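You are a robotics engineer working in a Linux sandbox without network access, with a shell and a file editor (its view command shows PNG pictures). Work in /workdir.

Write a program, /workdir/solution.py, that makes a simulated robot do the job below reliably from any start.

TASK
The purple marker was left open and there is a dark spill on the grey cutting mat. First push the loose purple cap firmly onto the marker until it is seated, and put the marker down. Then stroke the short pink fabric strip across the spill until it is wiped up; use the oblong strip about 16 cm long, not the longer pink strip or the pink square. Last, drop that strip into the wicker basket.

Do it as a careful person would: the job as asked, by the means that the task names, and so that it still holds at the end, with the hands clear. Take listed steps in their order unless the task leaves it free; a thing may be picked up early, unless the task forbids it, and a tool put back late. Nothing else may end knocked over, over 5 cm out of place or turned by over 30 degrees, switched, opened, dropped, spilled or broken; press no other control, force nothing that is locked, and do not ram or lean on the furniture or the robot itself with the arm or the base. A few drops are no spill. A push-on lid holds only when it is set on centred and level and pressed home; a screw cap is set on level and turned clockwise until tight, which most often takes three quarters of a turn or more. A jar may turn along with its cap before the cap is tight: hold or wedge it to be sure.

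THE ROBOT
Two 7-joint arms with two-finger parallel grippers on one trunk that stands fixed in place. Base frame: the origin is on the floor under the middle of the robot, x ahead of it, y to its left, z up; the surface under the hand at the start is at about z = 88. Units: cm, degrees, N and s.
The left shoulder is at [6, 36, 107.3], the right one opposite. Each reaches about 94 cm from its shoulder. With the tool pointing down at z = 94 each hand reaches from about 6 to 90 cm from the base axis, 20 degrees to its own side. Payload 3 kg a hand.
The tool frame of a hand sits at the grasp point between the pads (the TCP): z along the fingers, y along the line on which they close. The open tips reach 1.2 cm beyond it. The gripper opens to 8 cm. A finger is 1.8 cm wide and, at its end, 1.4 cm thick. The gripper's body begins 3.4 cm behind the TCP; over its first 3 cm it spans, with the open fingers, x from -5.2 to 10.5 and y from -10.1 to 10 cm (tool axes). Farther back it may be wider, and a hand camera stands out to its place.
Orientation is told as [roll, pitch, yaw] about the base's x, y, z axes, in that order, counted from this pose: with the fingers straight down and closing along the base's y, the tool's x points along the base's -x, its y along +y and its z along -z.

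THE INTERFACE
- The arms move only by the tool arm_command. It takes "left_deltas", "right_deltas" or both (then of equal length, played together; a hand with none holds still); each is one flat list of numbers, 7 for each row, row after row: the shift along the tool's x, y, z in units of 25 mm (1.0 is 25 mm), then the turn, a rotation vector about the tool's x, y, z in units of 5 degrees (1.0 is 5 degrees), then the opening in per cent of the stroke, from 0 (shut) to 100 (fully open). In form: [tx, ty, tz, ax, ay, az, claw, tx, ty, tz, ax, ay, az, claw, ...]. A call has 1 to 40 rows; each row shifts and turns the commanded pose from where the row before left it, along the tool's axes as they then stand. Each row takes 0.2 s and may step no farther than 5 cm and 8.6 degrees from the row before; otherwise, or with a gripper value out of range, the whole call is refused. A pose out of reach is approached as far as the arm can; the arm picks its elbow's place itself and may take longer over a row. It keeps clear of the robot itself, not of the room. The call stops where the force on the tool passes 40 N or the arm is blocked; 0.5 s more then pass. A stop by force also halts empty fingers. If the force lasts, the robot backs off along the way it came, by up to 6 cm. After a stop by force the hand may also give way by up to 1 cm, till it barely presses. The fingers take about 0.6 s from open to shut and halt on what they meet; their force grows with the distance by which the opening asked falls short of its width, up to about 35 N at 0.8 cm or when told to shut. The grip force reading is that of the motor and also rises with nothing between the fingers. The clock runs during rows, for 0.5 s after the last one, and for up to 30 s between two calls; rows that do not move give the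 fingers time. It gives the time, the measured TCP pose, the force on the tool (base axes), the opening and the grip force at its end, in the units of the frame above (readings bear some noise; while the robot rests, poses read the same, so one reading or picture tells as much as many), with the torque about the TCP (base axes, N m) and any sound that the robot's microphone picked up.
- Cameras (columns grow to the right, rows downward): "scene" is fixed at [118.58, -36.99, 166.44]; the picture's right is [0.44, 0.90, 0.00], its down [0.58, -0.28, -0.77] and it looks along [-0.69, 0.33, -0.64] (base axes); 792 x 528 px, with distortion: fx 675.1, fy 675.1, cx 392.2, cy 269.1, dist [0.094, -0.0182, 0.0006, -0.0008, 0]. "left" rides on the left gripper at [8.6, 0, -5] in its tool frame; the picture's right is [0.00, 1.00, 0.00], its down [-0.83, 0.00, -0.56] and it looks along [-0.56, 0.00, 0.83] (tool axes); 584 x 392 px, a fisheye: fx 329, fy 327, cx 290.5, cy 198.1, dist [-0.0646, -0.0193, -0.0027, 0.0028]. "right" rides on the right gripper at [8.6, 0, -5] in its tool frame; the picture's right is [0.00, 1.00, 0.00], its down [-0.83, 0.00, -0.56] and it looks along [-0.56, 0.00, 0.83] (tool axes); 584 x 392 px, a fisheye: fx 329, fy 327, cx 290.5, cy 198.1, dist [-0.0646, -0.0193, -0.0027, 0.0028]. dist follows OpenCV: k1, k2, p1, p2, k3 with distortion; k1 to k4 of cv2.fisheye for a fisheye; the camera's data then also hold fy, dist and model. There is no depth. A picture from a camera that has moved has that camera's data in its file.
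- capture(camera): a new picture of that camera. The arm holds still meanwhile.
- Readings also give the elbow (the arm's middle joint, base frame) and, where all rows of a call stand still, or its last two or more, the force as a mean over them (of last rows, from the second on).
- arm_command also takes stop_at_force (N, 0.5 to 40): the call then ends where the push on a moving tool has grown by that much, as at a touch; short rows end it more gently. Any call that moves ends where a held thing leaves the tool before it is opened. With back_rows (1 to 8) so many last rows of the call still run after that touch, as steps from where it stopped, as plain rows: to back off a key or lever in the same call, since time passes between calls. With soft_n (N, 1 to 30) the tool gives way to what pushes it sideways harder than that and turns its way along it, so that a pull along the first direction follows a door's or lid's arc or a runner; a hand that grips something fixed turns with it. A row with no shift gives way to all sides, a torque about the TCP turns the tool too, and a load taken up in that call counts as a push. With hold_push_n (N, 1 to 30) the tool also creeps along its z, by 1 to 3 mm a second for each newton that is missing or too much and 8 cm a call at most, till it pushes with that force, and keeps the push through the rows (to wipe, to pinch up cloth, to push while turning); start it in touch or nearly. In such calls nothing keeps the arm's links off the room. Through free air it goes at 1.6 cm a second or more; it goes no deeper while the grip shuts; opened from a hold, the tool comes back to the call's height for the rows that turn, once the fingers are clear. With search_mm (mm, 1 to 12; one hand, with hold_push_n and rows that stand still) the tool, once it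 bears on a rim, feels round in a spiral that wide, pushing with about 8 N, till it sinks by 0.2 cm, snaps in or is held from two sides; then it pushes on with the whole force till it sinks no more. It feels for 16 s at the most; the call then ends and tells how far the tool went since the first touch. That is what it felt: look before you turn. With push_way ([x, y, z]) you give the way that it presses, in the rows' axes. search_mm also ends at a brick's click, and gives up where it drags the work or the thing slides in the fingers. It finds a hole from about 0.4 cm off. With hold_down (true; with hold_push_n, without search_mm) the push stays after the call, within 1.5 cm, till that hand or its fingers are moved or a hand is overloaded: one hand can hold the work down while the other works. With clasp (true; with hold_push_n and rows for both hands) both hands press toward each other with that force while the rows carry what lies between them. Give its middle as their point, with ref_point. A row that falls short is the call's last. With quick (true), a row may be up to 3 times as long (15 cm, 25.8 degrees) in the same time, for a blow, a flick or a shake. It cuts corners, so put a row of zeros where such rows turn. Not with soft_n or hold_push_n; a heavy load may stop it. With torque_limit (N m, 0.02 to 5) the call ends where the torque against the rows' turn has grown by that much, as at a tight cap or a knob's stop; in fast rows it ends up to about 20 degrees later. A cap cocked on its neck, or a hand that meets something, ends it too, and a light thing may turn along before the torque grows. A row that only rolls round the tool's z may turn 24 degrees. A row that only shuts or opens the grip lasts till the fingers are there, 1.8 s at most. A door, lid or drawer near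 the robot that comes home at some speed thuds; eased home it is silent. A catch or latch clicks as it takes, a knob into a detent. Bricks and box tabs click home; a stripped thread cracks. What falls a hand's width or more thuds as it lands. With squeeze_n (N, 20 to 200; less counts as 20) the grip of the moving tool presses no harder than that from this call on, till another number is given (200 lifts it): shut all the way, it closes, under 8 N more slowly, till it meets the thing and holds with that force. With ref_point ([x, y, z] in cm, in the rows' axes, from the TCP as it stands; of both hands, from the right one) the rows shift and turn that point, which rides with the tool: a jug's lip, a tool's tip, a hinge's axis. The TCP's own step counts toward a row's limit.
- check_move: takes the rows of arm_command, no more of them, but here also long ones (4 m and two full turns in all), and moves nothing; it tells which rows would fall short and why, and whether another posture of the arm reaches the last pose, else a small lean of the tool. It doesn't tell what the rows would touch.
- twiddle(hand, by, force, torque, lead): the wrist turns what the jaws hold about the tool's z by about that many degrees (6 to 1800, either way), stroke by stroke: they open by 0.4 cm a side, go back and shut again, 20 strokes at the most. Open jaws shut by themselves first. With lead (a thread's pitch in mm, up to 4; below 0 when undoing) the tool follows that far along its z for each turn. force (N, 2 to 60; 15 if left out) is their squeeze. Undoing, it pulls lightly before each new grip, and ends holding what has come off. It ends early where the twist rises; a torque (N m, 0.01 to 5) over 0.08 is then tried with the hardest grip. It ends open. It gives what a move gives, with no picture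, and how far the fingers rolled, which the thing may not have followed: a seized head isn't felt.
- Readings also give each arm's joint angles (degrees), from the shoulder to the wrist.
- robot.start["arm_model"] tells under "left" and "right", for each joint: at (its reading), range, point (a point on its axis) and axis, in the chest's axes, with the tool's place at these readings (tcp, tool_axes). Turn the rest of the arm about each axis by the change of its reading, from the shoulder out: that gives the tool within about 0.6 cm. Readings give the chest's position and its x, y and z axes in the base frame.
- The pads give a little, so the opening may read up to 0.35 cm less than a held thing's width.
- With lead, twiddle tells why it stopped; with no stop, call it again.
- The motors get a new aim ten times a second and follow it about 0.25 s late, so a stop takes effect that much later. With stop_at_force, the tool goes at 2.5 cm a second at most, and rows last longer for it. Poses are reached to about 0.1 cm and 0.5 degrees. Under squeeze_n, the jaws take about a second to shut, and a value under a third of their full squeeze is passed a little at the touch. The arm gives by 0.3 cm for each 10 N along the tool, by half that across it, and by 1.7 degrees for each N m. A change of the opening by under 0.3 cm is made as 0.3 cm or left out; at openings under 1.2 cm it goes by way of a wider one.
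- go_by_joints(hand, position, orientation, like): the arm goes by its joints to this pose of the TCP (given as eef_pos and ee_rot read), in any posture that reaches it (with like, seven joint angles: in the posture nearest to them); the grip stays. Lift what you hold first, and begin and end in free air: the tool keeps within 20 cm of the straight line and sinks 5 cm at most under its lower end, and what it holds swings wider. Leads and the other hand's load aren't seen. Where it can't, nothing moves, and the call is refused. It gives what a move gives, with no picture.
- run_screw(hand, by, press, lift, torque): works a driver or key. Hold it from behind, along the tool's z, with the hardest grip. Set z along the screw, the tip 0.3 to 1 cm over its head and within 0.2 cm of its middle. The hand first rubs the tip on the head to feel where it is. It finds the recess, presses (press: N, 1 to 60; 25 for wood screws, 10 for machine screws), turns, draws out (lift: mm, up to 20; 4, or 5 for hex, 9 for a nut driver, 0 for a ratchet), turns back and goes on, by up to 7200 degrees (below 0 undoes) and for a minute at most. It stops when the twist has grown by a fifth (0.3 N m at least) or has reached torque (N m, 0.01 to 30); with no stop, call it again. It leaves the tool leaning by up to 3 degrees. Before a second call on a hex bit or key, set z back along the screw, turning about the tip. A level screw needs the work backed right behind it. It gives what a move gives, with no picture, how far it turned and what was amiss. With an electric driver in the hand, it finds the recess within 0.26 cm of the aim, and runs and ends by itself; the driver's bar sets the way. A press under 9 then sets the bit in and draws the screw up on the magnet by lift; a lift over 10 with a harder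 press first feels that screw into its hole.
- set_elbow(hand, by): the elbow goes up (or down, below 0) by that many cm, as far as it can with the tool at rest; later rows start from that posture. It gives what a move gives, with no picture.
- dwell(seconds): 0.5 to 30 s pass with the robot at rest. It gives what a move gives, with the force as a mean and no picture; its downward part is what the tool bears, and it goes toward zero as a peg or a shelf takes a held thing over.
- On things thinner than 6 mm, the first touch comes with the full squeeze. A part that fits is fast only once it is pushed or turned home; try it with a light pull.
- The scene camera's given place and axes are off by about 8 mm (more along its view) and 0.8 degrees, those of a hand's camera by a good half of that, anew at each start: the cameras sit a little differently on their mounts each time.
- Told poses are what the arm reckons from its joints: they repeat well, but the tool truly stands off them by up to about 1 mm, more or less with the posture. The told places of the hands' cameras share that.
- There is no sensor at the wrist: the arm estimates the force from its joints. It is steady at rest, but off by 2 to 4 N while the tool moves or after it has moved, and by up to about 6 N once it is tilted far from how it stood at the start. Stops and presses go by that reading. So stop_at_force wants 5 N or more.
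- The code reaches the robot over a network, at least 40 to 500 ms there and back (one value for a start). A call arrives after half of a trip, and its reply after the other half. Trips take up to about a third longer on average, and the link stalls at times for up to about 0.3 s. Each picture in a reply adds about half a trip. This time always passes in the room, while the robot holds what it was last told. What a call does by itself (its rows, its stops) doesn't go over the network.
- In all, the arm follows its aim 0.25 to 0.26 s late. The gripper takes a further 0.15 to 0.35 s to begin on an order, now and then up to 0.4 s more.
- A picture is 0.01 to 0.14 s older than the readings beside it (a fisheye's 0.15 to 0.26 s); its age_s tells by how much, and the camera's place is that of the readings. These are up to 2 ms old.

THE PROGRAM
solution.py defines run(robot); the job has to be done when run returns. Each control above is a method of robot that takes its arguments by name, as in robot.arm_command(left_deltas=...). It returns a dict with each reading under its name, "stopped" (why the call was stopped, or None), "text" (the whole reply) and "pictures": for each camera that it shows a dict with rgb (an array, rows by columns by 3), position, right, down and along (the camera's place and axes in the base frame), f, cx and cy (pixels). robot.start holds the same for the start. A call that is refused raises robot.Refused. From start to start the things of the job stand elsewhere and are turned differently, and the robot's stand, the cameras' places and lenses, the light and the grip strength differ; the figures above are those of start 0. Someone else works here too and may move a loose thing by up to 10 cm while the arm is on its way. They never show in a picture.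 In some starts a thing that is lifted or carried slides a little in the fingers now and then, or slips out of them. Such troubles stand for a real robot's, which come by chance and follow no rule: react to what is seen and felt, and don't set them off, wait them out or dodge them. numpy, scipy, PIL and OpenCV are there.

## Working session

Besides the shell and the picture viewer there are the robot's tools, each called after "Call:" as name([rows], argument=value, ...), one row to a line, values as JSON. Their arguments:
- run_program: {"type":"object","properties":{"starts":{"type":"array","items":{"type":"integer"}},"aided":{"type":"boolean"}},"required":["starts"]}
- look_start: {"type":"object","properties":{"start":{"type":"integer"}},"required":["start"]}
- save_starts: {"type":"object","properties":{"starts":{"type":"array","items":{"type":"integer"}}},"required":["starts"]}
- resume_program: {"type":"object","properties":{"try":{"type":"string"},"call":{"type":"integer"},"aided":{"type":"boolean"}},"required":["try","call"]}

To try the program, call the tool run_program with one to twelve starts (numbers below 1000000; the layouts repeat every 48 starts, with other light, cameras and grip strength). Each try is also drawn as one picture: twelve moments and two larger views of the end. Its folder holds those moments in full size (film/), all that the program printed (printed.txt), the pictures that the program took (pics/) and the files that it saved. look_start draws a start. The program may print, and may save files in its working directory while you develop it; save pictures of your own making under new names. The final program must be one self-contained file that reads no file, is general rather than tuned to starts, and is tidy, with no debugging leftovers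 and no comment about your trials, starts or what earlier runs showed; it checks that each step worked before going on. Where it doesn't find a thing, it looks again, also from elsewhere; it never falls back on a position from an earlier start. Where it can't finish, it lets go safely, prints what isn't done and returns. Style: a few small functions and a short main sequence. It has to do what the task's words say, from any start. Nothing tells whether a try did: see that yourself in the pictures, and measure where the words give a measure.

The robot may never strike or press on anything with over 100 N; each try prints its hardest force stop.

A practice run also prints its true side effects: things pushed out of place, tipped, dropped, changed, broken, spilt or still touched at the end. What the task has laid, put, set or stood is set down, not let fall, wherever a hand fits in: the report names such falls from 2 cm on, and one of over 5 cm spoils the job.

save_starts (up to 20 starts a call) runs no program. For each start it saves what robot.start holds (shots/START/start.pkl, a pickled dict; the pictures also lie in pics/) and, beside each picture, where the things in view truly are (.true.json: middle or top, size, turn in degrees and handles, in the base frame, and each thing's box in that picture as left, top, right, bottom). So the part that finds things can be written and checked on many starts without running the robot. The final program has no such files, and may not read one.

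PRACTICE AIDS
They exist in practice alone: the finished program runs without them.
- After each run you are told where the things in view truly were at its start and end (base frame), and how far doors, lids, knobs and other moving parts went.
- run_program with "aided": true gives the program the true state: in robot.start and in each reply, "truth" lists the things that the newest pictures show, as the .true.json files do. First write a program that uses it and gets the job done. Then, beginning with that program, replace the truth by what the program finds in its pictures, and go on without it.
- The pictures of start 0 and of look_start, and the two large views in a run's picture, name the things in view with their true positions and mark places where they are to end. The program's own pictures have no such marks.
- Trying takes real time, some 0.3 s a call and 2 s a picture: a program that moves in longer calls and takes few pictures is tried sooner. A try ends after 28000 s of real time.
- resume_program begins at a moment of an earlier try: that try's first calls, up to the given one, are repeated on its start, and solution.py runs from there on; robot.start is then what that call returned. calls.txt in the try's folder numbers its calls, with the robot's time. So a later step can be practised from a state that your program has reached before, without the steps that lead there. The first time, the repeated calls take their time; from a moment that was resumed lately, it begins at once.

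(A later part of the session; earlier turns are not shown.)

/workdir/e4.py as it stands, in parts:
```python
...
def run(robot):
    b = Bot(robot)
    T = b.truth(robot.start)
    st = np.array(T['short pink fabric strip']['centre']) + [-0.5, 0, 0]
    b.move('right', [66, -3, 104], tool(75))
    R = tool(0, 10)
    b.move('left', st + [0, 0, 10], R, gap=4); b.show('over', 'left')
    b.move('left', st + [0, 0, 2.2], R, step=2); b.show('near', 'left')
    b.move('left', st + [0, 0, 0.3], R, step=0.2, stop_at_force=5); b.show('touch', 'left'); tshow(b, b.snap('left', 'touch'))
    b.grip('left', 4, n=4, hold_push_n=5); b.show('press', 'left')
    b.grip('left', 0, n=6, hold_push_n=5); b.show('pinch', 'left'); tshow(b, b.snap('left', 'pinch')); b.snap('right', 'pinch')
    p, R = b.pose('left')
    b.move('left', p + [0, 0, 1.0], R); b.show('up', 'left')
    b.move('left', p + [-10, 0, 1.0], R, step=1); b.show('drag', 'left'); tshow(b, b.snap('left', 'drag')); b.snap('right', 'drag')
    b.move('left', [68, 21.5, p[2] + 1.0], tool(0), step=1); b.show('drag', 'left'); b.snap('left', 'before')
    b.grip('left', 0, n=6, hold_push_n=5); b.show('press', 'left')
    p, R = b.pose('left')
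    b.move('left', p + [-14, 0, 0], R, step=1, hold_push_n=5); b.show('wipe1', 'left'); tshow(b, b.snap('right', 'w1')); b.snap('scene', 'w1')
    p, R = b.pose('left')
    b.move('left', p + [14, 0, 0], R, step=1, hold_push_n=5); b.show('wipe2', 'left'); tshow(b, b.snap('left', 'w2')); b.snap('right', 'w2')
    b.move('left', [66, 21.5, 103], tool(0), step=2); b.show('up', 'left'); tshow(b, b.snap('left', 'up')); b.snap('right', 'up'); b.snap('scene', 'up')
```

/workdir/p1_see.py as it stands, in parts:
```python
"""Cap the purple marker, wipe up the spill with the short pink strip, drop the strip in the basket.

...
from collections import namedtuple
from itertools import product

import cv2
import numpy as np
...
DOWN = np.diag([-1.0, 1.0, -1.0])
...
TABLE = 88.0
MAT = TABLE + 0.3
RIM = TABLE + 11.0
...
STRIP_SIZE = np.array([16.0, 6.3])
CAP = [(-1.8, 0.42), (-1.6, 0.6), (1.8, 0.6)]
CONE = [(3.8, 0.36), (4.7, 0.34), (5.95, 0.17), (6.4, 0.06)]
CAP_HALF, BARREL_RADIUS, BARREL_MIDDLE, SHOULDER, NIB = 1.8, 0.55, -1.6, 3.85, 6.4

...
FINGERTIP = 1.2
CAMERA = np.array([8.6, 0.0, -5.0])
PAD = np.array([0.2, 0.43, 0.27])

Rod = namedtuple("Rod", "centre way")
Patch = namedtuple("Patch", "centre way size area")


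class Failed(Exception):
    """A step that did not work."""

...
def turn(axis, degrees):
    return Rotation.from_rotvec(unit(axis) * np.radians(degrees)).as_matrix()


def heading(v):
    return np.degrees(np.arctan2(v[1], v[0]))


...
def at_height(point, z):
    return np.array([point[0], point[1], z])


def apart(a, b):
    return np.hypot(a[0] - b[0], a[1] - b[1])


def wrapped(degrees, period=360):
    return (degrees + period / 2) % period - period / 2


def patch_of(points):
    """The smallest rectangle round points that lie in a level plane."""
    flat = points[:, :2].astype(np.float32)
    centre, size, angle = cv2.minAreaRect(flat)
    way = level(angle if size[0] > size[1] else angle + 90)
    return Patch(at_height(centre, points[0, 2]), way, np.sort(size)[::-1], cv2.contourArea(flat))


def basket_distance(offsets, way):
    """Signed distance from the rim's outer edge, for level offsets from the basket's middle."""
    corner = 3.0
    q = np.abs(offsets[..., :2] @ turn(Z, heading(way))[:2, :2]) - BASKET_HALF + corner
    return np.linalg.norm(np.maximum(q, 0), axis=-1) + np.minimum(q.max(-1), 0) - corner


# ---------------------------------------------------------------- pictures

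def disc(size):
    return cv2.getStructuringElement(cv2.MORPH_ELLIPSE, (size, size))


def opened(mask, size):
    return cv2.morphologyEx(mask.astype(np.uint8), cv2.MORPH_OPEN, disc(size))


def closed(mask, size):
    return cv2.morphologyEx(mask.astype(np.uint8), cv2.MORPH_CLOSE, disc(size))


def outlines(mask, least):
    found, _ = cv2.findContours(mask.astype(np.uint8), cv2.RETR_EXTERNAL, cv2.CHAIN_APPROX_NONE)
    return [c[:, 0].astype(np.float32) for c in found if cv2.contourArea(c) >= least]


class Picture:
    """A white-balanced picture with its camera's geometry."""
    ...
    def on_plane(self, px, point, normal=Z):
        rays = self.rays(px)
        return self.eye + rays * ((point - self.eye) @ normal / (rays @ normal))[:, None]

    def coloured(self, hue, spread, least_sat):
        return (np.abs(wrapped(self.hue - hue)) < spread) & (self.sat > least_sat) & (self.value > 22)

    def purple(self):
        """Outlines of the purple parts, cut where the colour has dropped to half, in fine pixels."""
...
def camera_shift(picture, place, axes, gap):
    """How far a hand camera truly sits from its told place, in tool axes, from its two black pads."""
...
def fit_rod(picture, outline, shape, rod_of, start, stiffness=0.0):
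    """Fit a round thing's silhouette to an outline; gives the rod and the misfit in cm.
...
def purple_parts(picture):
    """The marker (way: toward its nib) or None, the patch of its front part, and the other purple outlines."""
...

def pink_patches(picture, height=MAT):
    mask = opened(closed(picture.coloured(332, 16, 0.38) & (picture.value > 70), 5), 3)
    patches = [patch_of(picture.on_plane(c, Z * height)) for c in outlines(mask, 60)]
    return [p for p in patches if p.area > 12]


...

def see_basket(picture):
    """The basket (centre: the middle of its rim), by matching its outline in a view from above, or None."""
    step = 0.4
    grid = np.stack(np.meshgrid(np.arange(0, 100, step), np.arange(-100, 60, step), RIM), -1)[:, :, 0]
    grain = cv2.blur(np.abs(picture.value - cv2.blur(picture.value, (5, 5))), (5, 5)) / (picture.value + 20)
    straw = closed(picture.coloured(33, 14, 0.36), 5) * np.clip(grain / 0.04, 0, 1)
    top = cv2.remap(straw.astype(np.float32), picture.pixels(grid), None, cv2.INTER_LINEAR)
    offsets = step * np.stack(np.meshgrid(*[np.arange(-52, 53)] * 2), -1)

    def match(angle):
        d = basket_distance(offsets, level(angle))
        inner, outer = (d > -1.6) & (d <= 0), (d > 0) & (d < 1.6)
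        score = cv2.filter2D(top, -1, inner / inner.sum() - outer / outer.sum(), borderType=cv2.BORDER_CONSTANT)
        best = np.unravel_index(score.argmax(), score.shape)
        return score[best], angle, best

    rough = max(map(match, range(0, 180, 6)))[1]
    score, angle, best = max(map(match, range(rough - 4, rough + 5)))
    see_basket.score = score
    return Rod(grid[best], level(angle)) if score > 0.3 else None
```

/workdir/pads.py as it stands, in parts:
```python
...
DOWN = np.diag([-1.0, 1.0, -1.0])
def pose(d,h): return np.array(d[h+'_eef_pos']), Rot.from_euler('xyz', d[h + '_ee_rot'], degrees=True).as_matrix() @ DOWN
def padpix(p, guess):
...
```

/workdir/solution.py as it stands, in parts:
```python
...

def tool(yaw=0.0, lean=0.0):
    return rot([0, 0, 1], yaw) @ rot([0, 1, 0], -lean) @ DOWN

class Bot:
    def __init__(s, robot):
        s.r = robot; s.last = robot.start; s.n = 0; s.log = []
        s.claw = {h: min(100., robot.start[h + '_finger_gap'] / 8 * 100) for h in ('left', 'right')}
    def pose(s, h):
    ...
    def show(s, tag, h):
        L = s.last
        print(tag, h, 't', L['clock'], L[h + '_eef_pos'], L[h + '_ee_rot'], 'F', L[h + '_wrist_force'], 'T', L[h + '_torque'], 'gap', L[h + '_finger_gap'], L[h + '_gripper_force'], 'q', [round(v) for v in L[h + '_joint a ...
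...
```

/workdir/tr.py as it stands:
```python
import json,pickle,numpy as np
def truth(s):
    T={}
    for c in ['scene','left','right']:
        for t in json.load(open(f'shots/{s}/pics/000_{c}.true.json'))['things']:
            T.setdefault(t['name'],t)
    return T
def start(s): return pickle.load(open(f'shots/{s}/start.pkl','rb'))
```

```bash
cd /workdir && python3 - <<'EOF'
s=open('p1_see.py').read()
s=s.replace("    see_basket.score = score\n","")
a=s.index("def pink_patches"); b=s.index("def see_basket")
s=s[:a]+'''def see_held_cap(picture, place, axes):
    """The cap between the fingers of the hand that took the picture, in tool axes, or None."""
    def distance(outline):
        return np.linalg.norm((picture.on_plane(outline, place, axes[:, 0]).mean(0) - place) @ axes - Z)

    outline = min(picture.purple(), key=distance, default=None)
    if outline is None or distance(outline) > 3:
        return None
    rod, misfit = fit_rod(picture, outline, CAP,
                          lambda n: Rod(place + axes @ [n[0], 0, n[1]], axes @ turn(Y, n[2])[:, 2]),
                          np.array([0.0, 1.1, 0.0]), [0.1, 0.02, 0.004])
    return Rod((rod.centre - place) @ axes, rod.way @ axes) if misfit < 0.12 else None


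def see_held_marker(picture, place, axes):
    """The marker in the other hand, whose pose is given, or None."""
    parts = [(picture.on_plane(c, place, axes[:, 1]) - place) @ axes for c in picture.purple()]
    parts = [p for p in parts if -8 < p[:, 0].mean() < 8 and abs(p[:, 2].mean() - GRIP_DEPTH) < 3.5]
    if len(parts) < 2:
        return None
    points = np.vstack(parts)
    dx, dz, x, z = cv2.fitLine(points[:, ::2].astype(np.float32), cv2.DIST_L2, 0, 0.001, 0.001)[:, 0]
    way, through = np.array([dx, 0, dz]) * -np.sign(dx), np.array([x, 0, z])
    centre = through + way * (((points - through) @ way).max() - NIB)
    return Rod(place + axes @ centre, axes @ way)


def pink_patches(picture, height=MAT):
    mask = opened(closed(picture.coloured(332, 16, 0.38) & (picture.value > 70), 5), 3)
    patches = [patch_of(picture.on_plane(c, Z * height)) for c in outlines(mask, 60)]
    return [p for p in patches if p.area > 15]


def see_strip(picture):
    """The pink patch that has the short strip's size, or None."""
    fitting = [p for p in pink_patches(picture)
               if np.all(np.abs(p.size - STRIP_SIZE) < [2.0, 1.2]) and p.area > 0.75 * p.size.prod()]
    return min(fitting, key=lambda p: np.abs(p.size - STRIP_SIZE).sum(), default=None)


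def see_used_strip(picture, near):
    """The strip in any shape: the pink patch close to where it was let go, or None."""
    fitting = [p for p in pink_patches(picture) if apart(p.centre, near) < 10 and p.area < 1.2 * STRIP_SIZE.prod()]
    return min(fitting, key=lambda p: apart(p.centre, near), default=None)


def stains(picture):
    """Outlines, in the mat's plane, of dark reddish marks that have the greenish grey mat round them."""
    red, green, blue = cv2.split(cv2.GaussianBlur(picture.rgb, (0, 0), 1.0) + 4)
    ground = cv2.medianBlur(np.clip(green, 0, 255).astype(np.uint8), 201)
    pink = cv2.dilate(opened(picture.coloured(332, 25, 0.45) & (red > 0.9 * ground), 2), disc(9))
    mask = (red > 1.1 * green) & (blue > 0.93 * green) & (red > blue) & (red < 1.05 * ground) & (pink == 0)
    found = []
    for outline in outlines(closed(opened(mask, 3), 5), 8):
        filled = cv2.fillPoly(np.zeros(mask.shape, np.uint8), [outline.astype(np.int32)], 1)
        around = cv2.dilate(filled, disc(31)) > cv2.dilate(filled, disc(5))
        if np.mean(picture.sat[around] < 0.3) > 0.6 and np.percentile((green / red)[around], 85) > 1.01:
            found.append(picture.on_plane(outline, Z * MAT))
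    return found


def see_spill(picture):
    patches = [patch_of(s) for s in stains(picture)]
    fitting = [p for p in patches if 4 < p.area < 80 and p.size[0] < 2.5 * p.size[1] and 30 < p.centre[0] < 85]
    return max(fitting, key=lambda p: p.area, default=None)


def see_remains(picture, spill):
    """What is left of the spill, or None."""
    left = [s for s in stains(picture) if apart(s.mean(0), spill.centre) < spill.size[0] / 2 + 1.5]
    return patch_of(np.vstack(left)) if sum(patch_of(s).area for s in left) > 0.1 else None


'''+s[b:]
s=s.replace('''CAMERA = np.array([8.6, 0.0, -5.0])
''','''GRIP_DEPTH = 0.8
''')
s=s.replace('''PAD = np.array([0.2, 0.43, 0.27])
''','''PAD = np.array([0.2, 0.43, 0.27])
BODY = np.array([[3.2, 10.1, 0], [-3.2, 10.1, 0], [-5.2, 2.5, 0], [10.5, 3.0, 0]])

# Heights of the grasp point, and the arms' reach with the fingers straight down.
LOW, HIGH, CARRY, LOOKOUT = TABLE + 8.5, RIM + 4, RIM + 15, RIM + 22
REACH = 79.0
STILL = [0.0] * 6
''')
s=s.replace("SHOULDER, NIB","SEAT, NIB")
s=s.replace('''def patch_of(''','''def tool(yaw=0.0, lean=0.0):
    """Tool axes with the fingers down, turned by yaw and pointing ahead by lean."""
    return turn(Z, yaw) @ turn(Y, -lean) @ DOWN


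def patch_of(''')
s=s.replace("from itertools import product\n","from itertools import product\nfrom types import SimpleNamespace\n")
open('p1_see.py','w').write(s)
EOF
cat > p2_act.py <<'EOF'


# ---------------------------------------------------------------- the arms

class Arm:
    """One arm with its gripper and its camera. Both arms share the newest readings."""

    def __init__(self, robot, side, readings):
        self.robot, self.side, self.readings = robot, side, readings
        self.sign = 1 if side == "left" else -1
        self.shoulder = np.array([6.0, 36.0 * self.sign, 107.3])
        self.opening = min(self.gap, 8.0)
        self.snapped = False
        self.shift = camera_shift(Picture(robot.start["pictures"][side]), self.place, self.axes, self.gap)

    @property
    def place(self):
        return np.array(self.readings[self.side + "_eef_pos"], float)

    @property
    def axes(self):
        return Rotation.from_euler("xyz", self.readings[self.side + "_ee_rot"], degrees=True).as_matrix() @ DOWN

    @property
    def gap(self):
        return self.readings[self.side + "_finger_gap"]

    @property
    def holds(self):
        return self.opening == 0 and self.gap > 0.07

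    def look(self):
        return Picture(self.robot.capture(camera=self.side)["pictures"][self.side], self.axes @ self.shift)

    def play(self, rows, **options):
        """Run rows at the present opening; tells whether they were stopped."""
        held = self.holds
        for first in range(0, len(rows), 40):
            flat = [float(v) for row in rows[first:first + 40] for v in (*row, self.opening / 0.08)]
            self.readings.update(self.robot.arm_command(**{self.side + "_deltas": flat}, **options))
            self.snapped |= "snap" in self.readings["text"]
            if held and not self.holds:
                raise Failed(f"the {self.side} hand lost what it held")
            if self.readings["stopped"]:
                return True
        return False

    def move(self, *poses, step=4.0, **options):
        """Go in straight lines through poses, each (place, axes); tells whether a touch ended it."""
        place, axes, rows = self.place, self.axes, []
        for next_place, next_axes in poses:
            shift, swing = next_place - place, Rotation.from_matrix(axes.T @ next_axes).as_rotvec(degrees=True)
            count = int(max(np.linalg.norm(shift) / step, np.linalg.norm(swing) / 7.5)) + 1
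            for _ in range(count):
                rows.append([*shift @ axes / count / 2.5, *swing / count / 5])
                axes = axes @ Rotation.from_rotvec(swing / count, degrees=True).as_matrix()
            place = next_place
        stopped = self.play(rows, **options)
        if stopped and "stop_at_force" in options:
            return True
        if stopped or np.linalg.norm(self.place - place) > 1.5:
            raise Failed(f"the {self.side} hand did not get where it should")
        return False

    def rest_yaw(self, place):
        """The tool's yaw at a place with the wrist in the middle of its range."""
        return heading(place - self.shoulder) - 45 * self.sign

    def travel(self, place, axes, clear=HIGH):
        """Go to a pose over the things on the table, turning the way the wrist allows."""
        poses = [(place, axes)]
        if apart(place, self.place) > 5:
            poses[:0] = [(at_height(p, clear), a) for p, a in ((self.place, self.axes), (place, axes)) if p[2] < clear]
        yaws = [wrapped(heading(-a[:, 0]) - self.rest_yaw(p)) for p, a in ((self.place, self.axes), (place, axes))]
        if abs(yaws[0] - yaws[1]) > 150:
            above = at_height(self.place, max(self.place[2], clear))
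            self.move((above, self.axes), (above, tool(self.rest_yaw(above))))
            return self.travel(place, axes, clear)
        self.move(*poses)

    def rise(self, height, step=3.0):
        self.move((at_height(self.place, height), self.axes), step=step)

    def grip(self, opening, **options):
        self.opening = opening
        self.play([STILL] * (6 if options else 1), **options)

    def park(self):
        self.travel(np.array([45.0, 50.0 * self.sign, LOOKOUT]), tool())

    def look_down_on(self, spot):
        self.travel(at_height((np.clip(spot[0], 28, 54), spot[1]), LOOKOUT), tool(0, -20))
        return self.look()


def search(arm, see, guess):
    """Look for a thing from above: where it is expected, then round about."""
    for offset in ((0, 0), (-12, 0), (0, 15), (0, -15), (15, 0)):
        spot = guess[:2] + offset
        spot[1] = arm.sign * np.clip(arm.sign * spot[1], -18, 70)
        thing = see(arm.look_down_on(spot))
        thing = thing or see(Picture(arm.robot.capture(camera="scene")["pictures"]["scene"]))
        if thing:
            return thing
    raise Failed("it is nowhere to be seen")


def approach(arm, see, thing, grasp_of):
    """Close in on a thing until a picture from just above it shows it where it was aimed at."""
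    height = HIGH
    for _ in range(8):
        place, axes = grasp_of(thing)
        arm.travel(at_height(place, height), axes)
        seen = see(arm.look()) or search(arm, see, thing.centre)
        shift, thing = apart(seen.centre, thing.centre), seen
        if height == LOW and shift < 1:
            return thing
        height = LOW if shift < 6 else HIGH
    raise Failed("it does not show twice in the same place")


def pick(arm, place, axes):
    """Go down round a thing, shut the fingers on it and lift it."""
    arm.move((at_height(place, place[2] + 3.5), axes), step=2)
    arm.move((place, axes), stop_at_force=8)
    if arm.place[2] > place[2] + 0.6:
        arm.rise(HIGH)
        raise Failed("something is in the hand's way")
    arm.grip(0)
    arm.rise(LOW)
    if not 0.7 < arm.gap < 1.7:
        raise Failed("the fingers did not close on it")


def set_down(arm, place, axes):
    """Lower what the hand holds until it touches, let go and rise."""
    arm.travel(at_height(place, place[2] + 3), axes)
    arm.move((place, axes), stop_at_force=6)
    arm.grip(3.0)
    arm.rise(LOW + 2)


# ---------------------------------------------------------------- the marker

def find_basket(job):
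    for _ in range(3):
        guess = job.basket.centre
        job.basket = see_basket(job.right.look_down_on(guess)) or search(job.right, see_basket, guess)
        if apart(job.basket.centre, guess) < 6:
            return


def room_beside_basket(basket, place, yaw):
    """How far the body of a hand that points down at a place stays from the basket."""
    corners = place + np.vstack([BODY, BODY * [1, -1, 1]]) @ tool(yaw).T
    return basket_distance(corners - basket.centre, basket.way).min()


def take_cap(job):
    def grasp_of(cap):
        return at_height(cap.centre, TABLE + 2 * CAP_HALF - 0.7), tool()

    job.left.opening = 3.0
    job.cap = approach(job.left, see_cap, job.cap, grasp_of)
    pick(job.left, *grasp_of(job.cap))


def take_marker(job):
    """Take the marker at its middle. Where the basket is in the way, the hand comes askew and turns it."""
    arm = job.right

    def grasp_of(marker):
        place = at_height(marker.centre, TABLE + BARREL_RADIUS + GRIP_DEPTH)
        yaws = [heading(marker.way) + twist for twist in (0, 15, -15, 30, -30, 45, -45, 60, -60)]
        yaws = [yaw for yaw in yaws if abs(wrapped(yaw - arm.rest_yaw(place))) < 150]
        yaw = max(yaws, key=lambda yaw: min(room_beside_basket(job.basket, place, yaw), 1.5))
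        arm.opening = 3.0 + abs(yaw - heading(marker.way)) / 15
        return place, tool(yaw)

    find_basket(job)
    job.marker = approach(arm, see_marker, job.marker, grasp_of)
    pick(arm, *grasp_of(job.marker))


def facing(marker, across, cap, standoff):
    """The left hand's pose that holds the cap's mouth in line with the marker, so far ahead of its nib."""
    axes = np.column_stack([across, np.cross(across, marker.way), -marker.way])
    axes = axes @ turn(Y, -np.degrees(np.arctan2(cap.way[0], cap.way[2])))
    return marker.centre + marker.way * (NIB + standoff + CAP_HALF) - axes @ cap.centre, axes


def push_cap_on(left, right):
    """Bring cap and marker together in the air, line them up by sight and push until the cap snaps."""
    right.travel(np.array([44.0, 10.0, HIGH]), tool(70, 25))
    across = right.axes[:, 1]
    marker = Rod(right.place + GRIP_DEPTH * right.axes[:, 2], -right.axes[:, 0])
    cap = Rod(1.1 * Z, Z)
    left.move(facing(marker, across, cap, 12))
    for push in (20, 25, 30):
        left.move(facing(marker, across, cap, 4), step=2)
        picture = left.look()
        cap, marker = see_held_cap(picture, left.place, left.axes), see_held_marker(picture, right.place, right.axes)
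        if not (cap and marker):
            raise Failed("cap and marker are not both seen in the fingers")
        left.snapped = False
        left.move(facing(marker, across, cap, 0.7), step=1.5)
        left.move(facing(marker, across, cap, SEAT - NIB - 0.5), step=0.4, stop_at_force=5)
        left.play([STILL] * 3, hold_push_n=push, search_mm=3, push_way=[float(v) for v in cap.way])
        if left.snapped:
            left.grip(3.0)
            left.move(facing(marker, across, cap, 12), step=3)
            return
    raise Failed("the cap did not snap on")


def put_marker_down(job):
    """Lay the marker where it was found, a little back to leave room for the cap and clear of the basket."""
    yaw = heading(job.home.way)
    spots = [job.home.centre + turn(Z, yaw) @ [-2, aside, 0] for aside in range(10)]
    spot = max(spots, key=lambda spot: min(room_beside_basket(job.basket, spot, yaw), 1.5))
    set_down(job.right, at_height(spot, TABLE + BARREL_RADIUS + GRIP_DEPTH), tool(yaw))
    job.marker = Rod(spot, job.home.way)


def close_marker(job):
    left, right = job.left, job.right
    if not job.capped and not left.holds:
        if right.holds:
            put_marker_down(job)
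            right.park()
        take_cap(job)
    if not right.holds:
        left.travel(np.array([50.0, 48.0, HIGH]), tool())
        take_marker(job)
    if not job.capped:
        push_cap_on(left, right)
        job.capped = True
        left.travel(np.array([50.0, 48.0, HIGH + 6]), tool())
    put_marker_down(job)
    marker, front, _ = purple_parts(right.look())
    if not marker:
        raise Failed("the marker is not where it was laid")
    print("front", front.size, (front.centre - marker.centre) @ marker.way + front.size[0] / 2)


# ---------------------------------------------------------------- the strip

def take_strip(job, arm):
    """Press the open fingers on the strip and pinch up a fold across its middle."""
    def grasp_of(strip):
        out = strip.centre - arm.shoulder
        yaw = heading(out) + wrapped(heading(strip.way) + 90 - heading(out), 180)
        return at_height(strip.centre, MAT + FINGERTIP), tool(yaw, np.clip(2.5 * (np.hypot(*out[:2]) - REACH + 2), 0, 17))

    def see(picture):
        return see_used_strip(picture, job.strip.centre) if job.used else see_strip(picture)

    arm.opening = 4.0
    job.strip = approach(arm, see, job.strip, grasp_of)
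    place, axes = grasp_of(job.strip)
    arm.move((place + 1.5 * Z, axes), step=2)
    arm.move((place - 0.6 * Z, axes), step=0.25, stop_at_force=5)
    job.used = True
    arm.grip(4.0, hold_push_n=5)
    arm.grip(0, hold_push_n=5)
    if not arm.holds:
        arm.grip(4.0)
        raise Failed("the pinch caught no cloth")


def wipe_spill(job):
    """Stroke the strip's flat ends to and fro over the spill, leave the strip beside it and look."""
    arm = min(job.left, job.right, key=lambda arm: apart(job.strip.centre, arm.shoulder))
    (job.right if arm is job.left else job.left).park()
    take_strip(job, arm)
    try:
        middle = at_height(job.remains.centre, MAT + FINGERTIP + 0.1)
        arm.rise(middle[2] + 1)
        arm.move((middle + [6, 3, 1], tool()), step=1.5)
        arm.move((middle + [6, 3, 0], tool()), step=0.3, stop_at_force=5)
        middle[2] = arm.place[2]
        ends = product((3, 4.5, 2, -2, -4.5, -3), (-4.5, 5.5))
        arm.move(*[(middle + [x, y, 0], tool()) for y, x in ends], step=1.4, hold_push_n=5)
        spots = [at_height(job.spill.centre, middle[2] + 0.6) + [8.5, -y, 0] for y in range(14)]
        aside = min(spots, key=lambda spot: max(apart(spot, job.right.shoulder), REACH))
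        arm.move((aside, tool()), step=1.5)
    finally:
        job.strip = job.strip._replace(centre=at_height(arm.place, MAT))
        arm.grip(4.0)
        arm.rise(LOW + 2)
    for offset in ((0, 0), (-3, -5)):
        arm.travel(at_height(job.spill.centre[:2] + offset, LOW + 2), tool(), clear=LOW)
        remains = see_remains(arm.look(), job.spill)
        if remains:
            job.remains = remains
            raise Failed("some of the spill is left")


def drop_strip(job):
    arm = job.right
    job.left.park()
    take_strip(job, arm)
    try:
        arm.rise(CARRY)
        find_basket(job)
        arm.move((at_height(job.basket.centre, CARRY), tool()), (at_height(job.basket.centre, RIM + 1), tool()), step=3)
    finally:
        job.strip = job.strip._replace(centre=at_height(arm.place, MAT))
    arm.grip(6.0)
    arm.rise(CARRY)
    patches = pink_patches(arm.look_down_on(job.basket.centre), TABLE + 1.5)
    if not any(basket_distance(p.centre - job.basket.centre, job.basket.way) < -4 for p in patches):
        raise Failed("the strip is not seen in the basket")


# ---------------------------------------------------------------- the job

def survey(job):
    """Find everything in the first pictures, and search for what they do not show."""
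    start = job.left.robot.start["pictures"]
    views = [Picture(start[arm.side], arm.axes @ arm.shift) for arm in (job.left, job.right)] + [Picture(start["scene"])]

    def find(see, arm, views):
        return next(filter(None, map(see, views)), None) or search(arm, see, arm.place)

    job.marker = job.home = find(see_marker, job.left, views)
    job.spill = job.remains = find(see_spill, job.left, views)
    job.strip = find(see_strip, job.left, views)
    job.cap = find(see_cap, job.left, views[::-1])
    job.basket = find(see_basket, job.right, views[1:])


def run(robot):
    readings = dict(robot.start)
    job = SimpleNamespace(left=Arm(robot, "left", readings), right=Arm(robot, "right", readings), capped=False, used=False)
    steps = [(survey, "find the things"), (close_marker, "cap the marker and put it down"),
             (wipe_spill, "wipe up the spill"), (drop_strip, "drop the strip into the basket")]
    for number, (step, name) in enumerate(steps):
        for _ in range(4):
            try:
                step(job)
                break
            except Failed as trouble:
                print(f"Trying to {name}: {trouble}.")
        else:
            print("Not done:", "; ".join(name for _, name in steps[number:]))
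            return
    print("Done.")
EOF
cat > dbg.py <<'EOF'


# ======== development logging (not part of the final program)
import traceback as _tb, sys as _sys, time as _time
_run = run
_NAMES = {'purple marker cap': 'cap', 'purple fabric marker': 'mk', 'short pink fabric strip': 'strip', 'wicker basket': 'bask'}

def _f(v, n=2):
    if isinstance(v, tuple) and hasattr(v, '_fields'): return '(' + ' '.join(_f(x, n) for x in v) + ')'
    if isinstance(v, tuple): return ' '.join(_f(x, n) for x in v[:2])
    if v is None: return 'None'
    return str(np.round(np.asarray(v, float), n).tolist()).replace(' ', '')

class _Spy:
    def __init__(s, robot):
        s._r, s.start, s.Refused, s.n, s.last = robot, robot.start, robot.Refused, 0, robot.start
        s.log = open('log.txt', 'w'); s.truth(robot.start)
    def w(s, *a):
        s.log.write(' '.join(map(str, a)) + '\n'); s.log.flush()
    def truth(s, r):
        out = []
        for t in r.get('truth', []):
            if t['name'] in _NAMES: out.append('%s %s y%s t%s' % (_NAMES[t['name']], _f(t['centre']), t.get('yaw'), t.get('tilt')))
        if out: s.w('      TRUE', ' | '.join(out))
    def __getattr__(s, name):
        def call(**kw):
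            who = '>'.join(f.name for f in _tb.extract_stack()[:-1] if f.name not in ('run', 'call', 'play', 'move', '<module>', 'look', 'wrapper'))
            who = who[who.find('>', max(0, who.find('_go'))) + 1:] if '_go' in who else who
            r = getattr(s._r, name)(**kw); s.n += 1
            if name == 'capture':
                s.w(s.n, 'capture', kw['camera'], who); s.truth(r)
            elif name == 'arm_command':
                s.last = r
                h = 'left' if 'left_deltas' in kw else 'right'
                extra = [l for l in r['text'].split('\n') if l and not l.startswith(('left_', 'right_', 'chest', 'clock', 'left joints', 'right joints', 'truth'))]
                s.w(s.n, 't%.1f' % r['clock'], h[0].upper(), who, 'rows', len(kw[h + '_deltas']) // 7, {k: v for k, v in kw.items() if 'deltas' not in k and k != 'push_way'} or '',
                    _f(r[h + '_eef_pos']), _f(r[h + '_ee_rot'], 1), 'F', _f(r[h + '_wrist_force'], 1), 'gap', r['left_finger_gap'], r['right_finger_gap'], 'gf', r[h + '_gripper_force'],
                    'q', _f(r[h + '_joint angles'], 0).replace('.0', ''), '; '.join(e[:150] for e in extra))
                s.w('      #', r['left_eef_pos'], r['left_ee_rot'], r['right_eef_pos'], r['right_ee_rot'])
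            else:
                s.w(s.n, name, r.get('text'))
            return r
        return call

def _go(spy):
    _run(spy)

def run(robot):
    spy = _Spy(robot)
    def wrap(name):
        fn = globals()[name]
        def wrapper(*a, **k):
            t = _time.process_time(); r = fn(*a, **k); spy.w('      ->', name, _f(r), '%.1fs' % (_time.process_time() - t)); return r
        globals()[name] = wrapper
        return name, fn
    saved = [wrap(n) for n in list(globals()) if n.startswith('see_') or n == 'camera_shift']
    import builtins
    globals()['print'] = lambda *a: (spy.w('!!', *a), builtins.print('[%d t%.0f]' % (spy.n, spy.last['clock']), *a))
    try:
        _go(spy)
    except Exception:
        spy.w(_tb.format_exc()); builtins.print(_tb.format_exc()[-700:])
    finally:
        globals().update(saved)
EOF
cat > build.sh <<'EOF'
#!/bin/sh
cd /workdir
if [ "$1" = final ]; then cat p1_see.py p2_act.py > solution.py; else cat p1_see.py p2_act.py dbg.py > solution.py; fi
cat p1_see.py p2_act.py > prog.py
python3 -c "import solution" && echo built
EOF
chmod +x build.sh; ./build.sh
cat > t_held.py <<'EOF'
from prog import *
import pickle
from tr import start
from pads import pose
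np.set_printoptions(precision=2,suppress=True)
d=start(0)
t,R=pose(d,'left'); sh=camera_shift(Picture(d['pictures']['left']),t,R,8.0); print(sh)
def P(p,r): return np.array(p),Rotation.from_euler('xyz',r,degrees=True).as_matrix()@DOWN
Rp=P([47.94, 16.18, 101.08],[-0.2, -25.0, 70.0])
for f,L in [('im03_left_up',P([40.08, 25.19, 97.81],[0.0, 0.2, 2.0])),('im08_left_pre9',P([52.77, 29.65, 106.94],[-65.1, -0.1, -20.0])),('im09_left_pre',P([51.1, 25.2, 104.45],[-65.0, -0.1, -20.0]))]:
    p=Picture(pickle.load(open(f'runs/004_start0/{f}.pkl','rb'))['pictures']['left'],L[1]@sh)
    c=see_held_cap(p,*L); m=see_held_marker(p,*Rp)
    print(f,c,None if m is None else ((m.centre-Rp[0])@Rp[1],m.way@Rp[1]))
    if m: print(facing(m,Rp[1][:,1],c,1.0),L)
EOF
python3 t_held.py; sed -i 's/see_basket.score/0/' t_see.py; python3 t_see.py | cut -c1-200
```

```text
built
[ 0.05 -0.08  0.35]
im03_left_up Rod(centre=array([ 0.12, -0.  ,  0.9 ]), way=array([-0.03,  0.  ,  1.  ])) None
im08_left_pre9 Rod(centre=array([ 0.23, -0.  ,  0.83]), way=array([-0.05,  0.  ,  1.  ])) (array([ 0.02, -0.  ,  0.68]), array([-1.  ,  0.  ,  0.03]))
(array([ 51.42,  24.97, 104.46]), array([[-0.92,  0.14, -0.36],
       [ 0.38,  0.37, -0.85],
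       [ 0.01, -0.92, -0.4 ]])) (array([ 52.77,  29.65, 106.94]), array([[-0.94,  0.15, -0.31],
       [ 0.34,  0.4 , -0.85],
       [-0.  , -0.91, -0.42]]))
im09_left_pre Rod(centre=array([ 0.01, -0.  ,  0.97]), way=array([0., 0., 1.])) (array([0.04, 0.  , 0.75]), array([-1.  ,  0.  ,  0.01]))
(array([ 51.21,  25.13, 104.61]), array([[-0.94,  0.15, -0.31],
       [ 0.34,  0.39, -0.85],
       [-0.  , -0.91, -0.42]])) (array([ 51.1 ,  25.2 , 104.45]), array([[-0.94,  0.15, -0.31],
       [ 0.34,  0.4 , -0.85],
       [-0.  , -0.91, -0.42]]))
 0 s: M 1.0 -0 C 1.1s S 0.7 P 1.5 B 2.9 -0 0.00 | l: M 0.3 -0 C  -   S 0.4 P 0.9 B   -    0.00 | r: M 0.3  1 C 0.6s S 0.3 P 0.6 B 0.7 -1 0.00
 1 s: M 1.6 -4 C 1.5s S 1.7 P  -  B 1.4 -1 0.00 | l: M   -    C  -   S 0.7 P 1.0 B   -    0.00 | r: M   -    C 0.4s S 0.7 P 0.7 B 1.1 -1 0.00
 2 s: M 1.9  0 C 3.3l S 2.2 P 1.1 B 1.0  0 0.00 | l: M 0.1 -0 C 0.2s S 0.4 P 0.6 B   -    0.00 | r: M 0.5  0 C 0.8s S 1.2 P 0.4 B 1.3  1 0.00
 3 s: M 0.2 -1 C 0.5s S 0.5 P 1.3 B 1.6  1 0.00 | l: M 0.4 -1 C  -   S 0.2 P 0.9 B   -    0.00 | r: M   -    C  -   S 0.4 P 0.8 B 1.4  0 0.00
 4 s: M 1.6  0 C 1.8s S 1.7 P 1.2 B 0.9  1 0.00 | l: M   -    C  -   S 0.9 P 0.9 B   -    0.00 | r: M 0.1 -0 C 0.5s S 0.5 P 0.4 B 0.8  2 0.00
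 5 s: M 2.4  1 C 2.0s S 1.6 P 1.4 B 2.2  0 0.00 | l: M   -    C  -   S 0.5 P 0.5 B   -    0.00 | r: M   -    C  -   S 0.5 P 0.7 B 0.7  0 0.00
 6 s: M 1.0 -1 C 0.9s S 0.2 P 0.4 B 0.2  0 0.00 | l: M 0.5 -1 C  -   S 0.3 P 0.7 B   -    0.00 | r: M 0.3 -0 C 0.5s S 0.4 P 0.6 B 1.3  0 0.00
 7 s: M 1.8 -0 C 2.5l S 2.2 P 2.8 B 1.8  1 0.00 | l: M   -    C10.6l S 0.3 P 0.6 B   -    0.00 | r: M   -    C 0.3s S 0.2 P 0.8 B 0.7  1 0.00
 8 s: M 3.1 -2 C 3.9l S 3.6 P 4.1 B 1.9  0 0.00 | l: M 0.2 -0 C  -   S 1.2 P 0.5 B   -    0.00 | r: M   -    C  -   S 0.3 P 1.2 B 0.5  1 0.00
 9 s: M 1.5  1 C 1.5s S 0.9 P 1.7 B 4.5 -1 0.00 | l: M   -    C  -   S 0.6 P 0.5 B   -    0.00 | r: M   -    C  -   S 0.4 P 0.5 B   -    0.00
10 s: M 1.4  2 C 1.4s S 0.8 P 1.7 B 1.8  1 0.00 | l: M   -    C  -   S 0.5 P 0.4 B   -    0.00 | r: M   -    C  -   S 0.5 P 0.5 B   -    0.00
11 s: M 2.3  2 C 2.3s S 3.8 P75.5 B 1.1  2 0.00 | l: M   -    C  -   S 0.6 P 0.3 B   -    0.00 | r: M   -    C  -   S 0.8 P 0.3 B 1.2 -2 0.00
12 s: M 2.5 -1 C 2.9s S 2.0 P 1.7 B 0.8  1 0.00 | l: M 0.1 -1 C 0.1s S 0.1 P 0.7 B   -    0.00 | r: M 0.4  0 C 0.5s S 0.2 P 0.8 B 0.6  1 0.00
13 s: M 0.7  1 C 0.7s S 0.4 P 1.2 B 1.2  0 0.00 | l: M   -    C  -   S 0.6 P 1.0 B   -    0.00 | r: M   -    C  -   S 0.6 P 0.5 B   -    0.00
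14 s: M 2.0 -0 C 1.0l S 1.5 P 2.6 B 2.3 -1 0.00 | l: M   -    C  -   S 0.1 P 0.8 B   -    0.00 | r: M 0.4 -0 C 0.4s S 0.6 P 0.8 B 0.5 -1 0.00
15 s: M 1.2 -1 C 1.2s S 0.7 P 0.8 B 1.0  1 0.00 | l: M   -    C11.1l S 0.3 P 0.9 B   -    0.00 | r: M   -    C11.1l S 0.4 P 0.4 B 0.9  1 0.00
16 s: M 2.6 -1 C 3.1s S 1.7 P 1.6 B 1.0 -1 0.00 | l: M   -    C  -   S 0.6 P 1.1 B   -    0.00 | r: M 0.3  1 C 0.9l S 0.9 P 0.8 B 0.4 -1 0.00
17 s: M 0.6 -1 C 0.3s S 0.6 P 0.4 B 1.2 -3 0.00 | l: M 0.3 -1 C  -   S 0.6 P 0.5 B   -    0.00 | r: M   -    C  -   S 0.3 P 0.9 B   -    0.00
18 s: M 2.2 -0 C 1.9s S 1.6 P 1.1 B 1.2  0 0.00 | l: M 0.1 -1 C  -   S 0.2 P 0.8 B   -    0.00 | r: M   -    C10.9l S 0.4 P 0.8 B 0.8  0 0.00
19 s: M 5.5 -2 C 6.2s S 3.5 P 3.7 B 3.3  2 0.00 | l: M   -    C  -   S 0.2 P 0.7 B   -    0.00 | r: M   -    C  -   S 1.3 P 0.7 B 0.8  1 0.00
20 s: M 1.8 -1 C 1.5s S 1.7 P 2.1 B 2.0 -1 0.00 | l: M 0.3 -1 C  -   S 0.7 P 0.4 B   -    0.00 | r: M 0.2 -1 C 0.1s S 0.3 P 1.1 B 1.1  1 0.00
21 s: M 1.2  0 C 1.3s S  -  P 1.5 B 1.6  3 0.00 | l: M 0.2 -1 C  -   S 0.2 P 1.0 B   -    0.00 | r: M   -    C  -   S 0.5 P 1.1 B   -    0.00
22 s: M 2.0  1 C 1.8s S 1.4 P 1.2 B 2.1  1 0.00 | l: M   -    C  -   S 0.2 P 0.8 B   -    0.00 | r: M   -    C 0.6s S 0.5 P 0.3 B 1.5 -1 0.00
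23 s: M 1.5 -1 C 1.5s S 1.8 P 0.9 B 1.2 -1 0.00 | l: M   -    C  -   S 0.7 P 0.5 B   -    0.00 | r: M   -    C  -   S 0.3 P 1.0 B 0.4 -1 0.00
24 s: M 2.2 -1 C 1.8l S 2.0 P 3.0 B 2.1 -1 0.00 | l: M   -    C  -   S 0.3 P 0.6 B   -    0.00 | r: M   -    C  -   S 0.4 P 0.6 B 1.0  0 0.00
25 s: M 1.6  0 C 1.9s S 1.4 P 2.3 B 4.8-89 0.00 | l: M   -    C  -   S 0.2 P 0.9 B   -    0.00 | r: M   -    C  -   S 0.5 P 1.0 B   -    0.00
26 s: M 1.5  0 C 1.9l S 1.2 P 1.6 B 0.9  1 0.00 | l: M 0.3 -0 C 0.3s S 0.5 P 0.7 B   -    0.00 | r: M 0.2  1 C 0.1s S 0.4 P 0.8 B 0.6  1 0.00
27 s: M 0.1 -0 C 0.3s S 0.3 P 1.1 B 1.5  1 0.00 | l: M 0.2 -1 C 0.2s S 0.8 P 1.0 B   -    0.00 | r: M 0.3  1 C 0.5s S 0.3 P 0.4 B   -    0.00
28 s: M 1.5 -0 C 1.5s S 1.2 P 1.1 B 1.2  1 0.00 | l: M 0.1 -0 C  -   S 0.2 P 0.8 B   -    0.00 | r: M   -    C 0.3s S 0.5 P 0.6 B 1.0  0 0.00
29 s: M   -    C 2.1s S 2.6 P 3.0 B 3.7 -1 0.00 | l: M 0.3 -1 C 0.2s S 0.3 P 1.0 B   -    0.00 | r: M   -    C 0.5s S 0.7 P 0.6 B   -    0.00
30 s: M 1.3  1 C 1.5s S 2.2 P  -  B 0.4  1 0.00 | l: M   -    C  -   S 0.2 P 0.7 B   -    0.00 | r: M   -    C  -   S 0.5 P 0.6 B 2.1 -1 0.00
31 s: M 1.6 -0 C 2.1l S 1.4 P 2.1 B 2.0 -1 0.00 | l: M 0.3 -0 C 0.3s S 0.5 P 0.9 B   -    0.00 | r: M 0.2  0 C 1.1l S 0.5 P 0.7 B 1.3  0 0.00
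32 s: M 0.4 -1 C 0.2s S 0.6 P 1.1 B 0.7  0 0.00 | l: M   -    C  -   S 0.0 P 0.9 B   -    0.00 | r: M   -    C  -   S 0.4 P 0.7 B   -    0.00
33 s: M 1.8 -1 C 1.7s S 0.7 P 0.3 B 1.3  0 0.00 | l: M 0.3 -0 C  -   S 0.6 P 0.5 B   -    0.00 | r: M 0.1  0 C 0.2s S 0.3 P 0.6 B 1.1  1 0.00
34 s: M 2.5  0 C 2.9s S 2.3 P 3.2 B 3.6  2 0.00 | l: M   -    C  -   S 0.2 P 0.6 B   -    0.00 | r: M 0.4 -0 C 0.5s S 0.5 P 1.0 B 0.6  0 0.00
35 s: M 2.8 -0 C 3.1s S 2.3 P 3.5 B 3.2  0 0.00 | l: M   -    C11.1l S 0.5 P 0.9 B   -    0.00 | r: M 0.1 -1 C 0.1s S 0.7 P 1.0 B 1.7 -1 0.00
0.47306036949157715
```

Call:
run_program(starts=[0,13], aided=true)

```text
start 0: the program ran to its end; ended at 230 s after 98 calls; force stops 0; side effects: pink strip short is still touched; picture: runs/009_start0/film.png
truly, at the start (base frame, cm): purple fabric marker middle [44.9, 15.4, 88.5], turned -88.0 degrees; short pink fabric strip middle [81.8, 19.8, 88.3], its own corners [[79.0, 27.8, 88.3], [78.3, 11.9, 88.3], [84.6, 11.6, 88.3], [85.4, 27.7, 88.3]], 100% lying open; wicker basket middle [51.4, -35.5, 93.5], turned 93.0 degrees; thread tension dial middle [77.2, -25.8, 112.3], turned to 90.0 degrees (shut 0.0, open 180.0); purple marker cap middle [40.1, 25.2, 89.8], turned -88.0 degrees; thread take-up lever middle [78.5, -29.5, 114.1], slid to 0.0 (shut -0.1, open 4.0); start and stop key middle [77.7, -25.2, 105.5], slid to -0.0 (shut 0.0, open 0.3); backstitch key middle [77.8, -27.6, 105.5], slid to -0.0 (shut 0.0, open 0.3); blue star square middle [60.5, -8.0, 88.0], its own corners [[54.1, -3.0, 88.0], [55.5, -14.3, 88.0], [66.8, -13.0, 88.0], [65.4, -1.7, 88.0]], 100% lying open; pink flower square middle [60.5, -22.0, 88.0], its own corners [[55.3, -15.8, 88.0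], [54.4, -27.2, 88.0], [65.7, -28.2, 88.0], [66.6, -16.9, 88.0]], 100% lying open; red dotted scrap middle [50.1, -30.4, 88.9], its own corners [[50.4, -34.8, 88.9], [54.0, -28.8, 88.9], [49.8, -26.1, 88.9], [46.1, -32.1, 88.9]], 100% lying open; needle bar middle [82.0, -26.7, 102.9], slid to 0.0 (shut 0.0, open 3.0); bobbin cover middle [75.4, -26.9, 95.5], slid to 0.0 (shut 0.0, open 3.4); presser bar middle [83.7, -26.6, 102.3], slid to 0.8 (shut 0.0, open 0.8); bobbin middle [77.4, -26.8, 94.7], turned -88.0 degrees; bobbin middle [73.1, -13.0, 88.6], turned -88.0 degrees
truly, at the end (base frame, cm): purple fabric marker middle [43.0, 15.3, 88.6], turned -88.0 degrees; short pink fabric strip middle [73.8, 7.5, 102.2], its own corners [[72.5, 7.9, 99.0], [73.9, 5.8, 99.6], [76.0, 5.6, 101.2], [71.2, 6.8, 102.5]], 23% lying open; wicker basket middle [51.4, -35.5, 93.5], turned 93.0 degrees; blue fabric offcut middle [87.4, 19.1, 88.3], its own corners [[85.8, 24.3, 88.3], [86.9, 12.2, 88.3], [90.5, 12.5, 88.3], [88.8, 19.3, 88.3]], 100% lying open; bobbin middle [73.1, -13.0, 88.6], turned -88.0 degrees; blue star square middle [60.5, -8.0, 88.0], its own corners [[54.1, -3.0, 88.0], [55.5, -14.3, 88.0], [66.8, -13.0, 88.0], [65.4, -1.7, 88.0]], 100% lying open; empty bobbin middle [81.5, -12.6, 88.6], turned -88.0 degrees; bobbin middle [77.4, -14.0, 88.6], turned -88.0 degrees; cream fabric offcut middle [86.9, 24.7, 88.4], its own corners [[84.5, 29.1, 88.4], [84.6, 25.6, 88.4], [91.2, 19.3, 88.3], [93.4, 22.1, 88.3]], 100% lying open; small lint brush middle [96.1, 0.9, 88.4], turned -8.0 degrees; empty bobbin middle [85.7, -13.7, 88.6], turned -88.0 degrees; thread spool middle [95.4, -6.6, 90.6], turned -68.0 degrees; purple marker cap middle [48.6, 15.4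, 88.6], turned -101.0 degrees; thread spool middle [98.6, -12.5, 90.6], turned -18.0 degrees; needle bar middle [82.0, -26.7, 102.9], slid to 0.0 (shut 0.0, open 3.0); bobbin cover middle [75.4, -26.9, 95.5], slid to 0.0 (shut 0.0, open 3.4)
truly, parts that move: thread tension dial turns from 0 (shut) to 180 (open) degrees: 90 at the start, 90 to 90 on the way, 90 at the end; thread take-up lever slides from -1 (shut) to 40 (open) mm: 0 at the start, 0 to 0 on the way, 0 at the end; start and stop key slides from 0 (shut) to 3 (open) mm: -0 at the start, -0 to -0 on the way, -0 at the end; backstitch key slides from 0 (shut) to 3 (open) mm: -0 at the start, -0 to -0 on the way, -0 at the end; needle bar slides from 0 (shut) to 30 (open) mm: 0 at the start, 0 to 0 on the way, 0 at the end; bobbin cover slides from 0 (shut) to 34 (open) mm: 0 at the start, 0 to 0 on the way, 0 at the end; presser bar slides from 0 (shut) to 8 (open) mm: 8 at the start, 8 to 8 on the way, 8 at the end; feed dog switch slides from 0 (shut) to 20 (open) mm: 0 at the start, 0 to 0 on the way, 0 at the end
[34 t65] front [3.86121392 1.4215256 ] 7.692842728520615
[66 t156] Trying to drop the strip into the basket: the right hand did not get where it should.
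[76 t178] Trying to drop the strip into the basket: the right hand did not get where it should.
[86 t199] Trying to drop the strip into the basket: the right hand did not get where it should.
[98 t230] Trying to drop the strip into the basket: the right hand did not get where it should.
[98 t230] Not done: drop the strip into the basket

start 13: the program ran to its end; ended at 167 s after 90 calls; force stops 0; side effects: none; picture: runs/009_start13/film.png
truly, at the start (base frame, cm): purple fabric marker middle [40.5, 5.6, 88.5], turned -88.0 degrees; short pink fabric strip middle [77.5, 9.8, 88.3], its own corners [[74.7, 17.9, 88.3], [74.0, 1.9, 88.3], [80.3, 1.6, 88.3], [81.1, 17.7, 88.3]], 100% lying open; wicker basket middle [36.1, -19.6, 93.5], turned -65.0 degrees; thread tension dial middle [72.6, -35.8, 112.3], turned to 90.0 degrees (shut 0.0, open 180.0); thread take-up lever middle [73.9, -39.5, 114.1], slid to 0.0 (shut -0.1, open 4.0); start and stop key middle [73.2, -35.2, 105.5], slid to -0.0 (shut 0.0, open 0.3); backstitch key middle [73.3, -37.6, 105.5], slid to -0.0 (shut 0.0, open 0.3); needle bar middle [77.4, -36.7, 102.9], slid to 0.0 (shut 0.0, open 3.0); presser bar middle [79.1, -36.6, 102.3], slid to 0.8 (shut 0.0, open 0.8); sewing speed slider middle [73.3, -52.2, 112.6], slid to 0.0 (shut 0.0, open 4.4); bobbin cover middle [70.9, -36.9, 95.5], slid to 0.0 (shut 0.0, open 3.4); presser foot middle [78.6, -36.6, 97.3], slid to -0.0 (shut 0.0, open 0.4); bobbin middle [72.8, -36.8, 94.7], turned -88.0 degrees; feed dogs middle [77.9, -36.6, 95.5], slid to 0.0 (shut 0.0, open 0.3); thread spool middle [81.5, -56.0, 119.8], turned -88.0 degrees; bobbin middle [68.6, -22.9, 88.6], turned -88.0 degrees
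truly, at the end (base frame, cm): purple fabric marker middle [38.0, 9.8, 88.6], turned -88.0 degrees; short pink fabric strip middle [36.8, -20.2, 89.3], its own corners [[32.2, -21.5, 89.9], [33.8, -21.3, 88.8], [39.6, -21.9, 88.9], [35.0, -17.6, 88.9]], 42% lying open; wicker basket middle [36.1, -19.6, 93.5], turned -65.0 degrees; green dotted scrap middle [34.1, -15.0, 88.8], its own corners [[29.7, -14.7, 88.8], [35.1, -19.2, 88.8], [38.4, -15.4, 88.8], [33.0, -10.9, 88.8]], 100% lying open; red dotted scrap middle [39.2, -23.8, 88.8], its own corners [[37.3, -19.8, 88.8], [36.1, -26.7, 88.8], [41.0, -27.7, 88.8], [42.2, -20.8, 88.8]], 100% lying open; blue star square middle [56.0, -17.9, 88.0], its own corners [[49.7, -12.9, 88.0], [51.0, -24.2, 88.0], [62.3, -22.9, 88.0], [61.0, -11.6, 88.0]], 100% lying open; pink flower square middle [56.0, -31.9, 88.0], its own corners [[50.8, -25.7, 88.0], [49.8, -37.0, 88.0], [61.2, -38.2, 88.0], [62.2, -26.8, 88.0]], 100% lying open; clear quilting ruler middle [68.3, 60.8, 88.5], turned -88.0 degrees; blue and cream quilt unit middle [71.3, 54.2, 88.3], its own corners [[57.5, 59.3, 88.3], [58.1, 48.4, 88.3], [84.6, 49.3, 88.3], [84.2, 60.2, 88.3]], 100% lying open; purple marker cap middle [43.6, 10.0, 88.6], turned -105.0 degrees
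truly, parts that move: thread tension dial turns from 0 (shut) to 180 (open) degrees: 90 at the start, 90 to 90 on the way, 90 at the end; thread take-up lever slides from -1 (shut) to 40 (open) mm: 0 at the start, 0 to 0 on the way, 0 at the end; start and stop key slides from 0 (shut) to 3 (open) mm: -0 at the start, -0 to -0 on the way, -0 at the end; backstitch key slides from 0 (shut) to 3 (open) mm: -0 at the start, -0 to -0 on the way, -0 at the end; needle bar slides from 0 (shut) to 30 (open) mm: 0 at the start, 0 to 0 on the way, 0 at the end; presser bar slides from 0 (shut) to 8 (open) mm: 8 at the start, 8 to 8 on the way, 8 at the end; sewing speed slider slides from 0 (shut) to 44 (open) mm: 0 at the start, 0 to 0 on the way, 0 at the end; bobbin cover slides from 0 (shut) to 34 (open) mm: 0 at the start, 0 to 0 on the way, 0 at the end
[18 t24] Trying to cap the marker and put it down: the right hand lost what it held.
[51 t84] front [3.75961041 1.4238714 ] 7.5336960609173484
[90 t167] Done.
```

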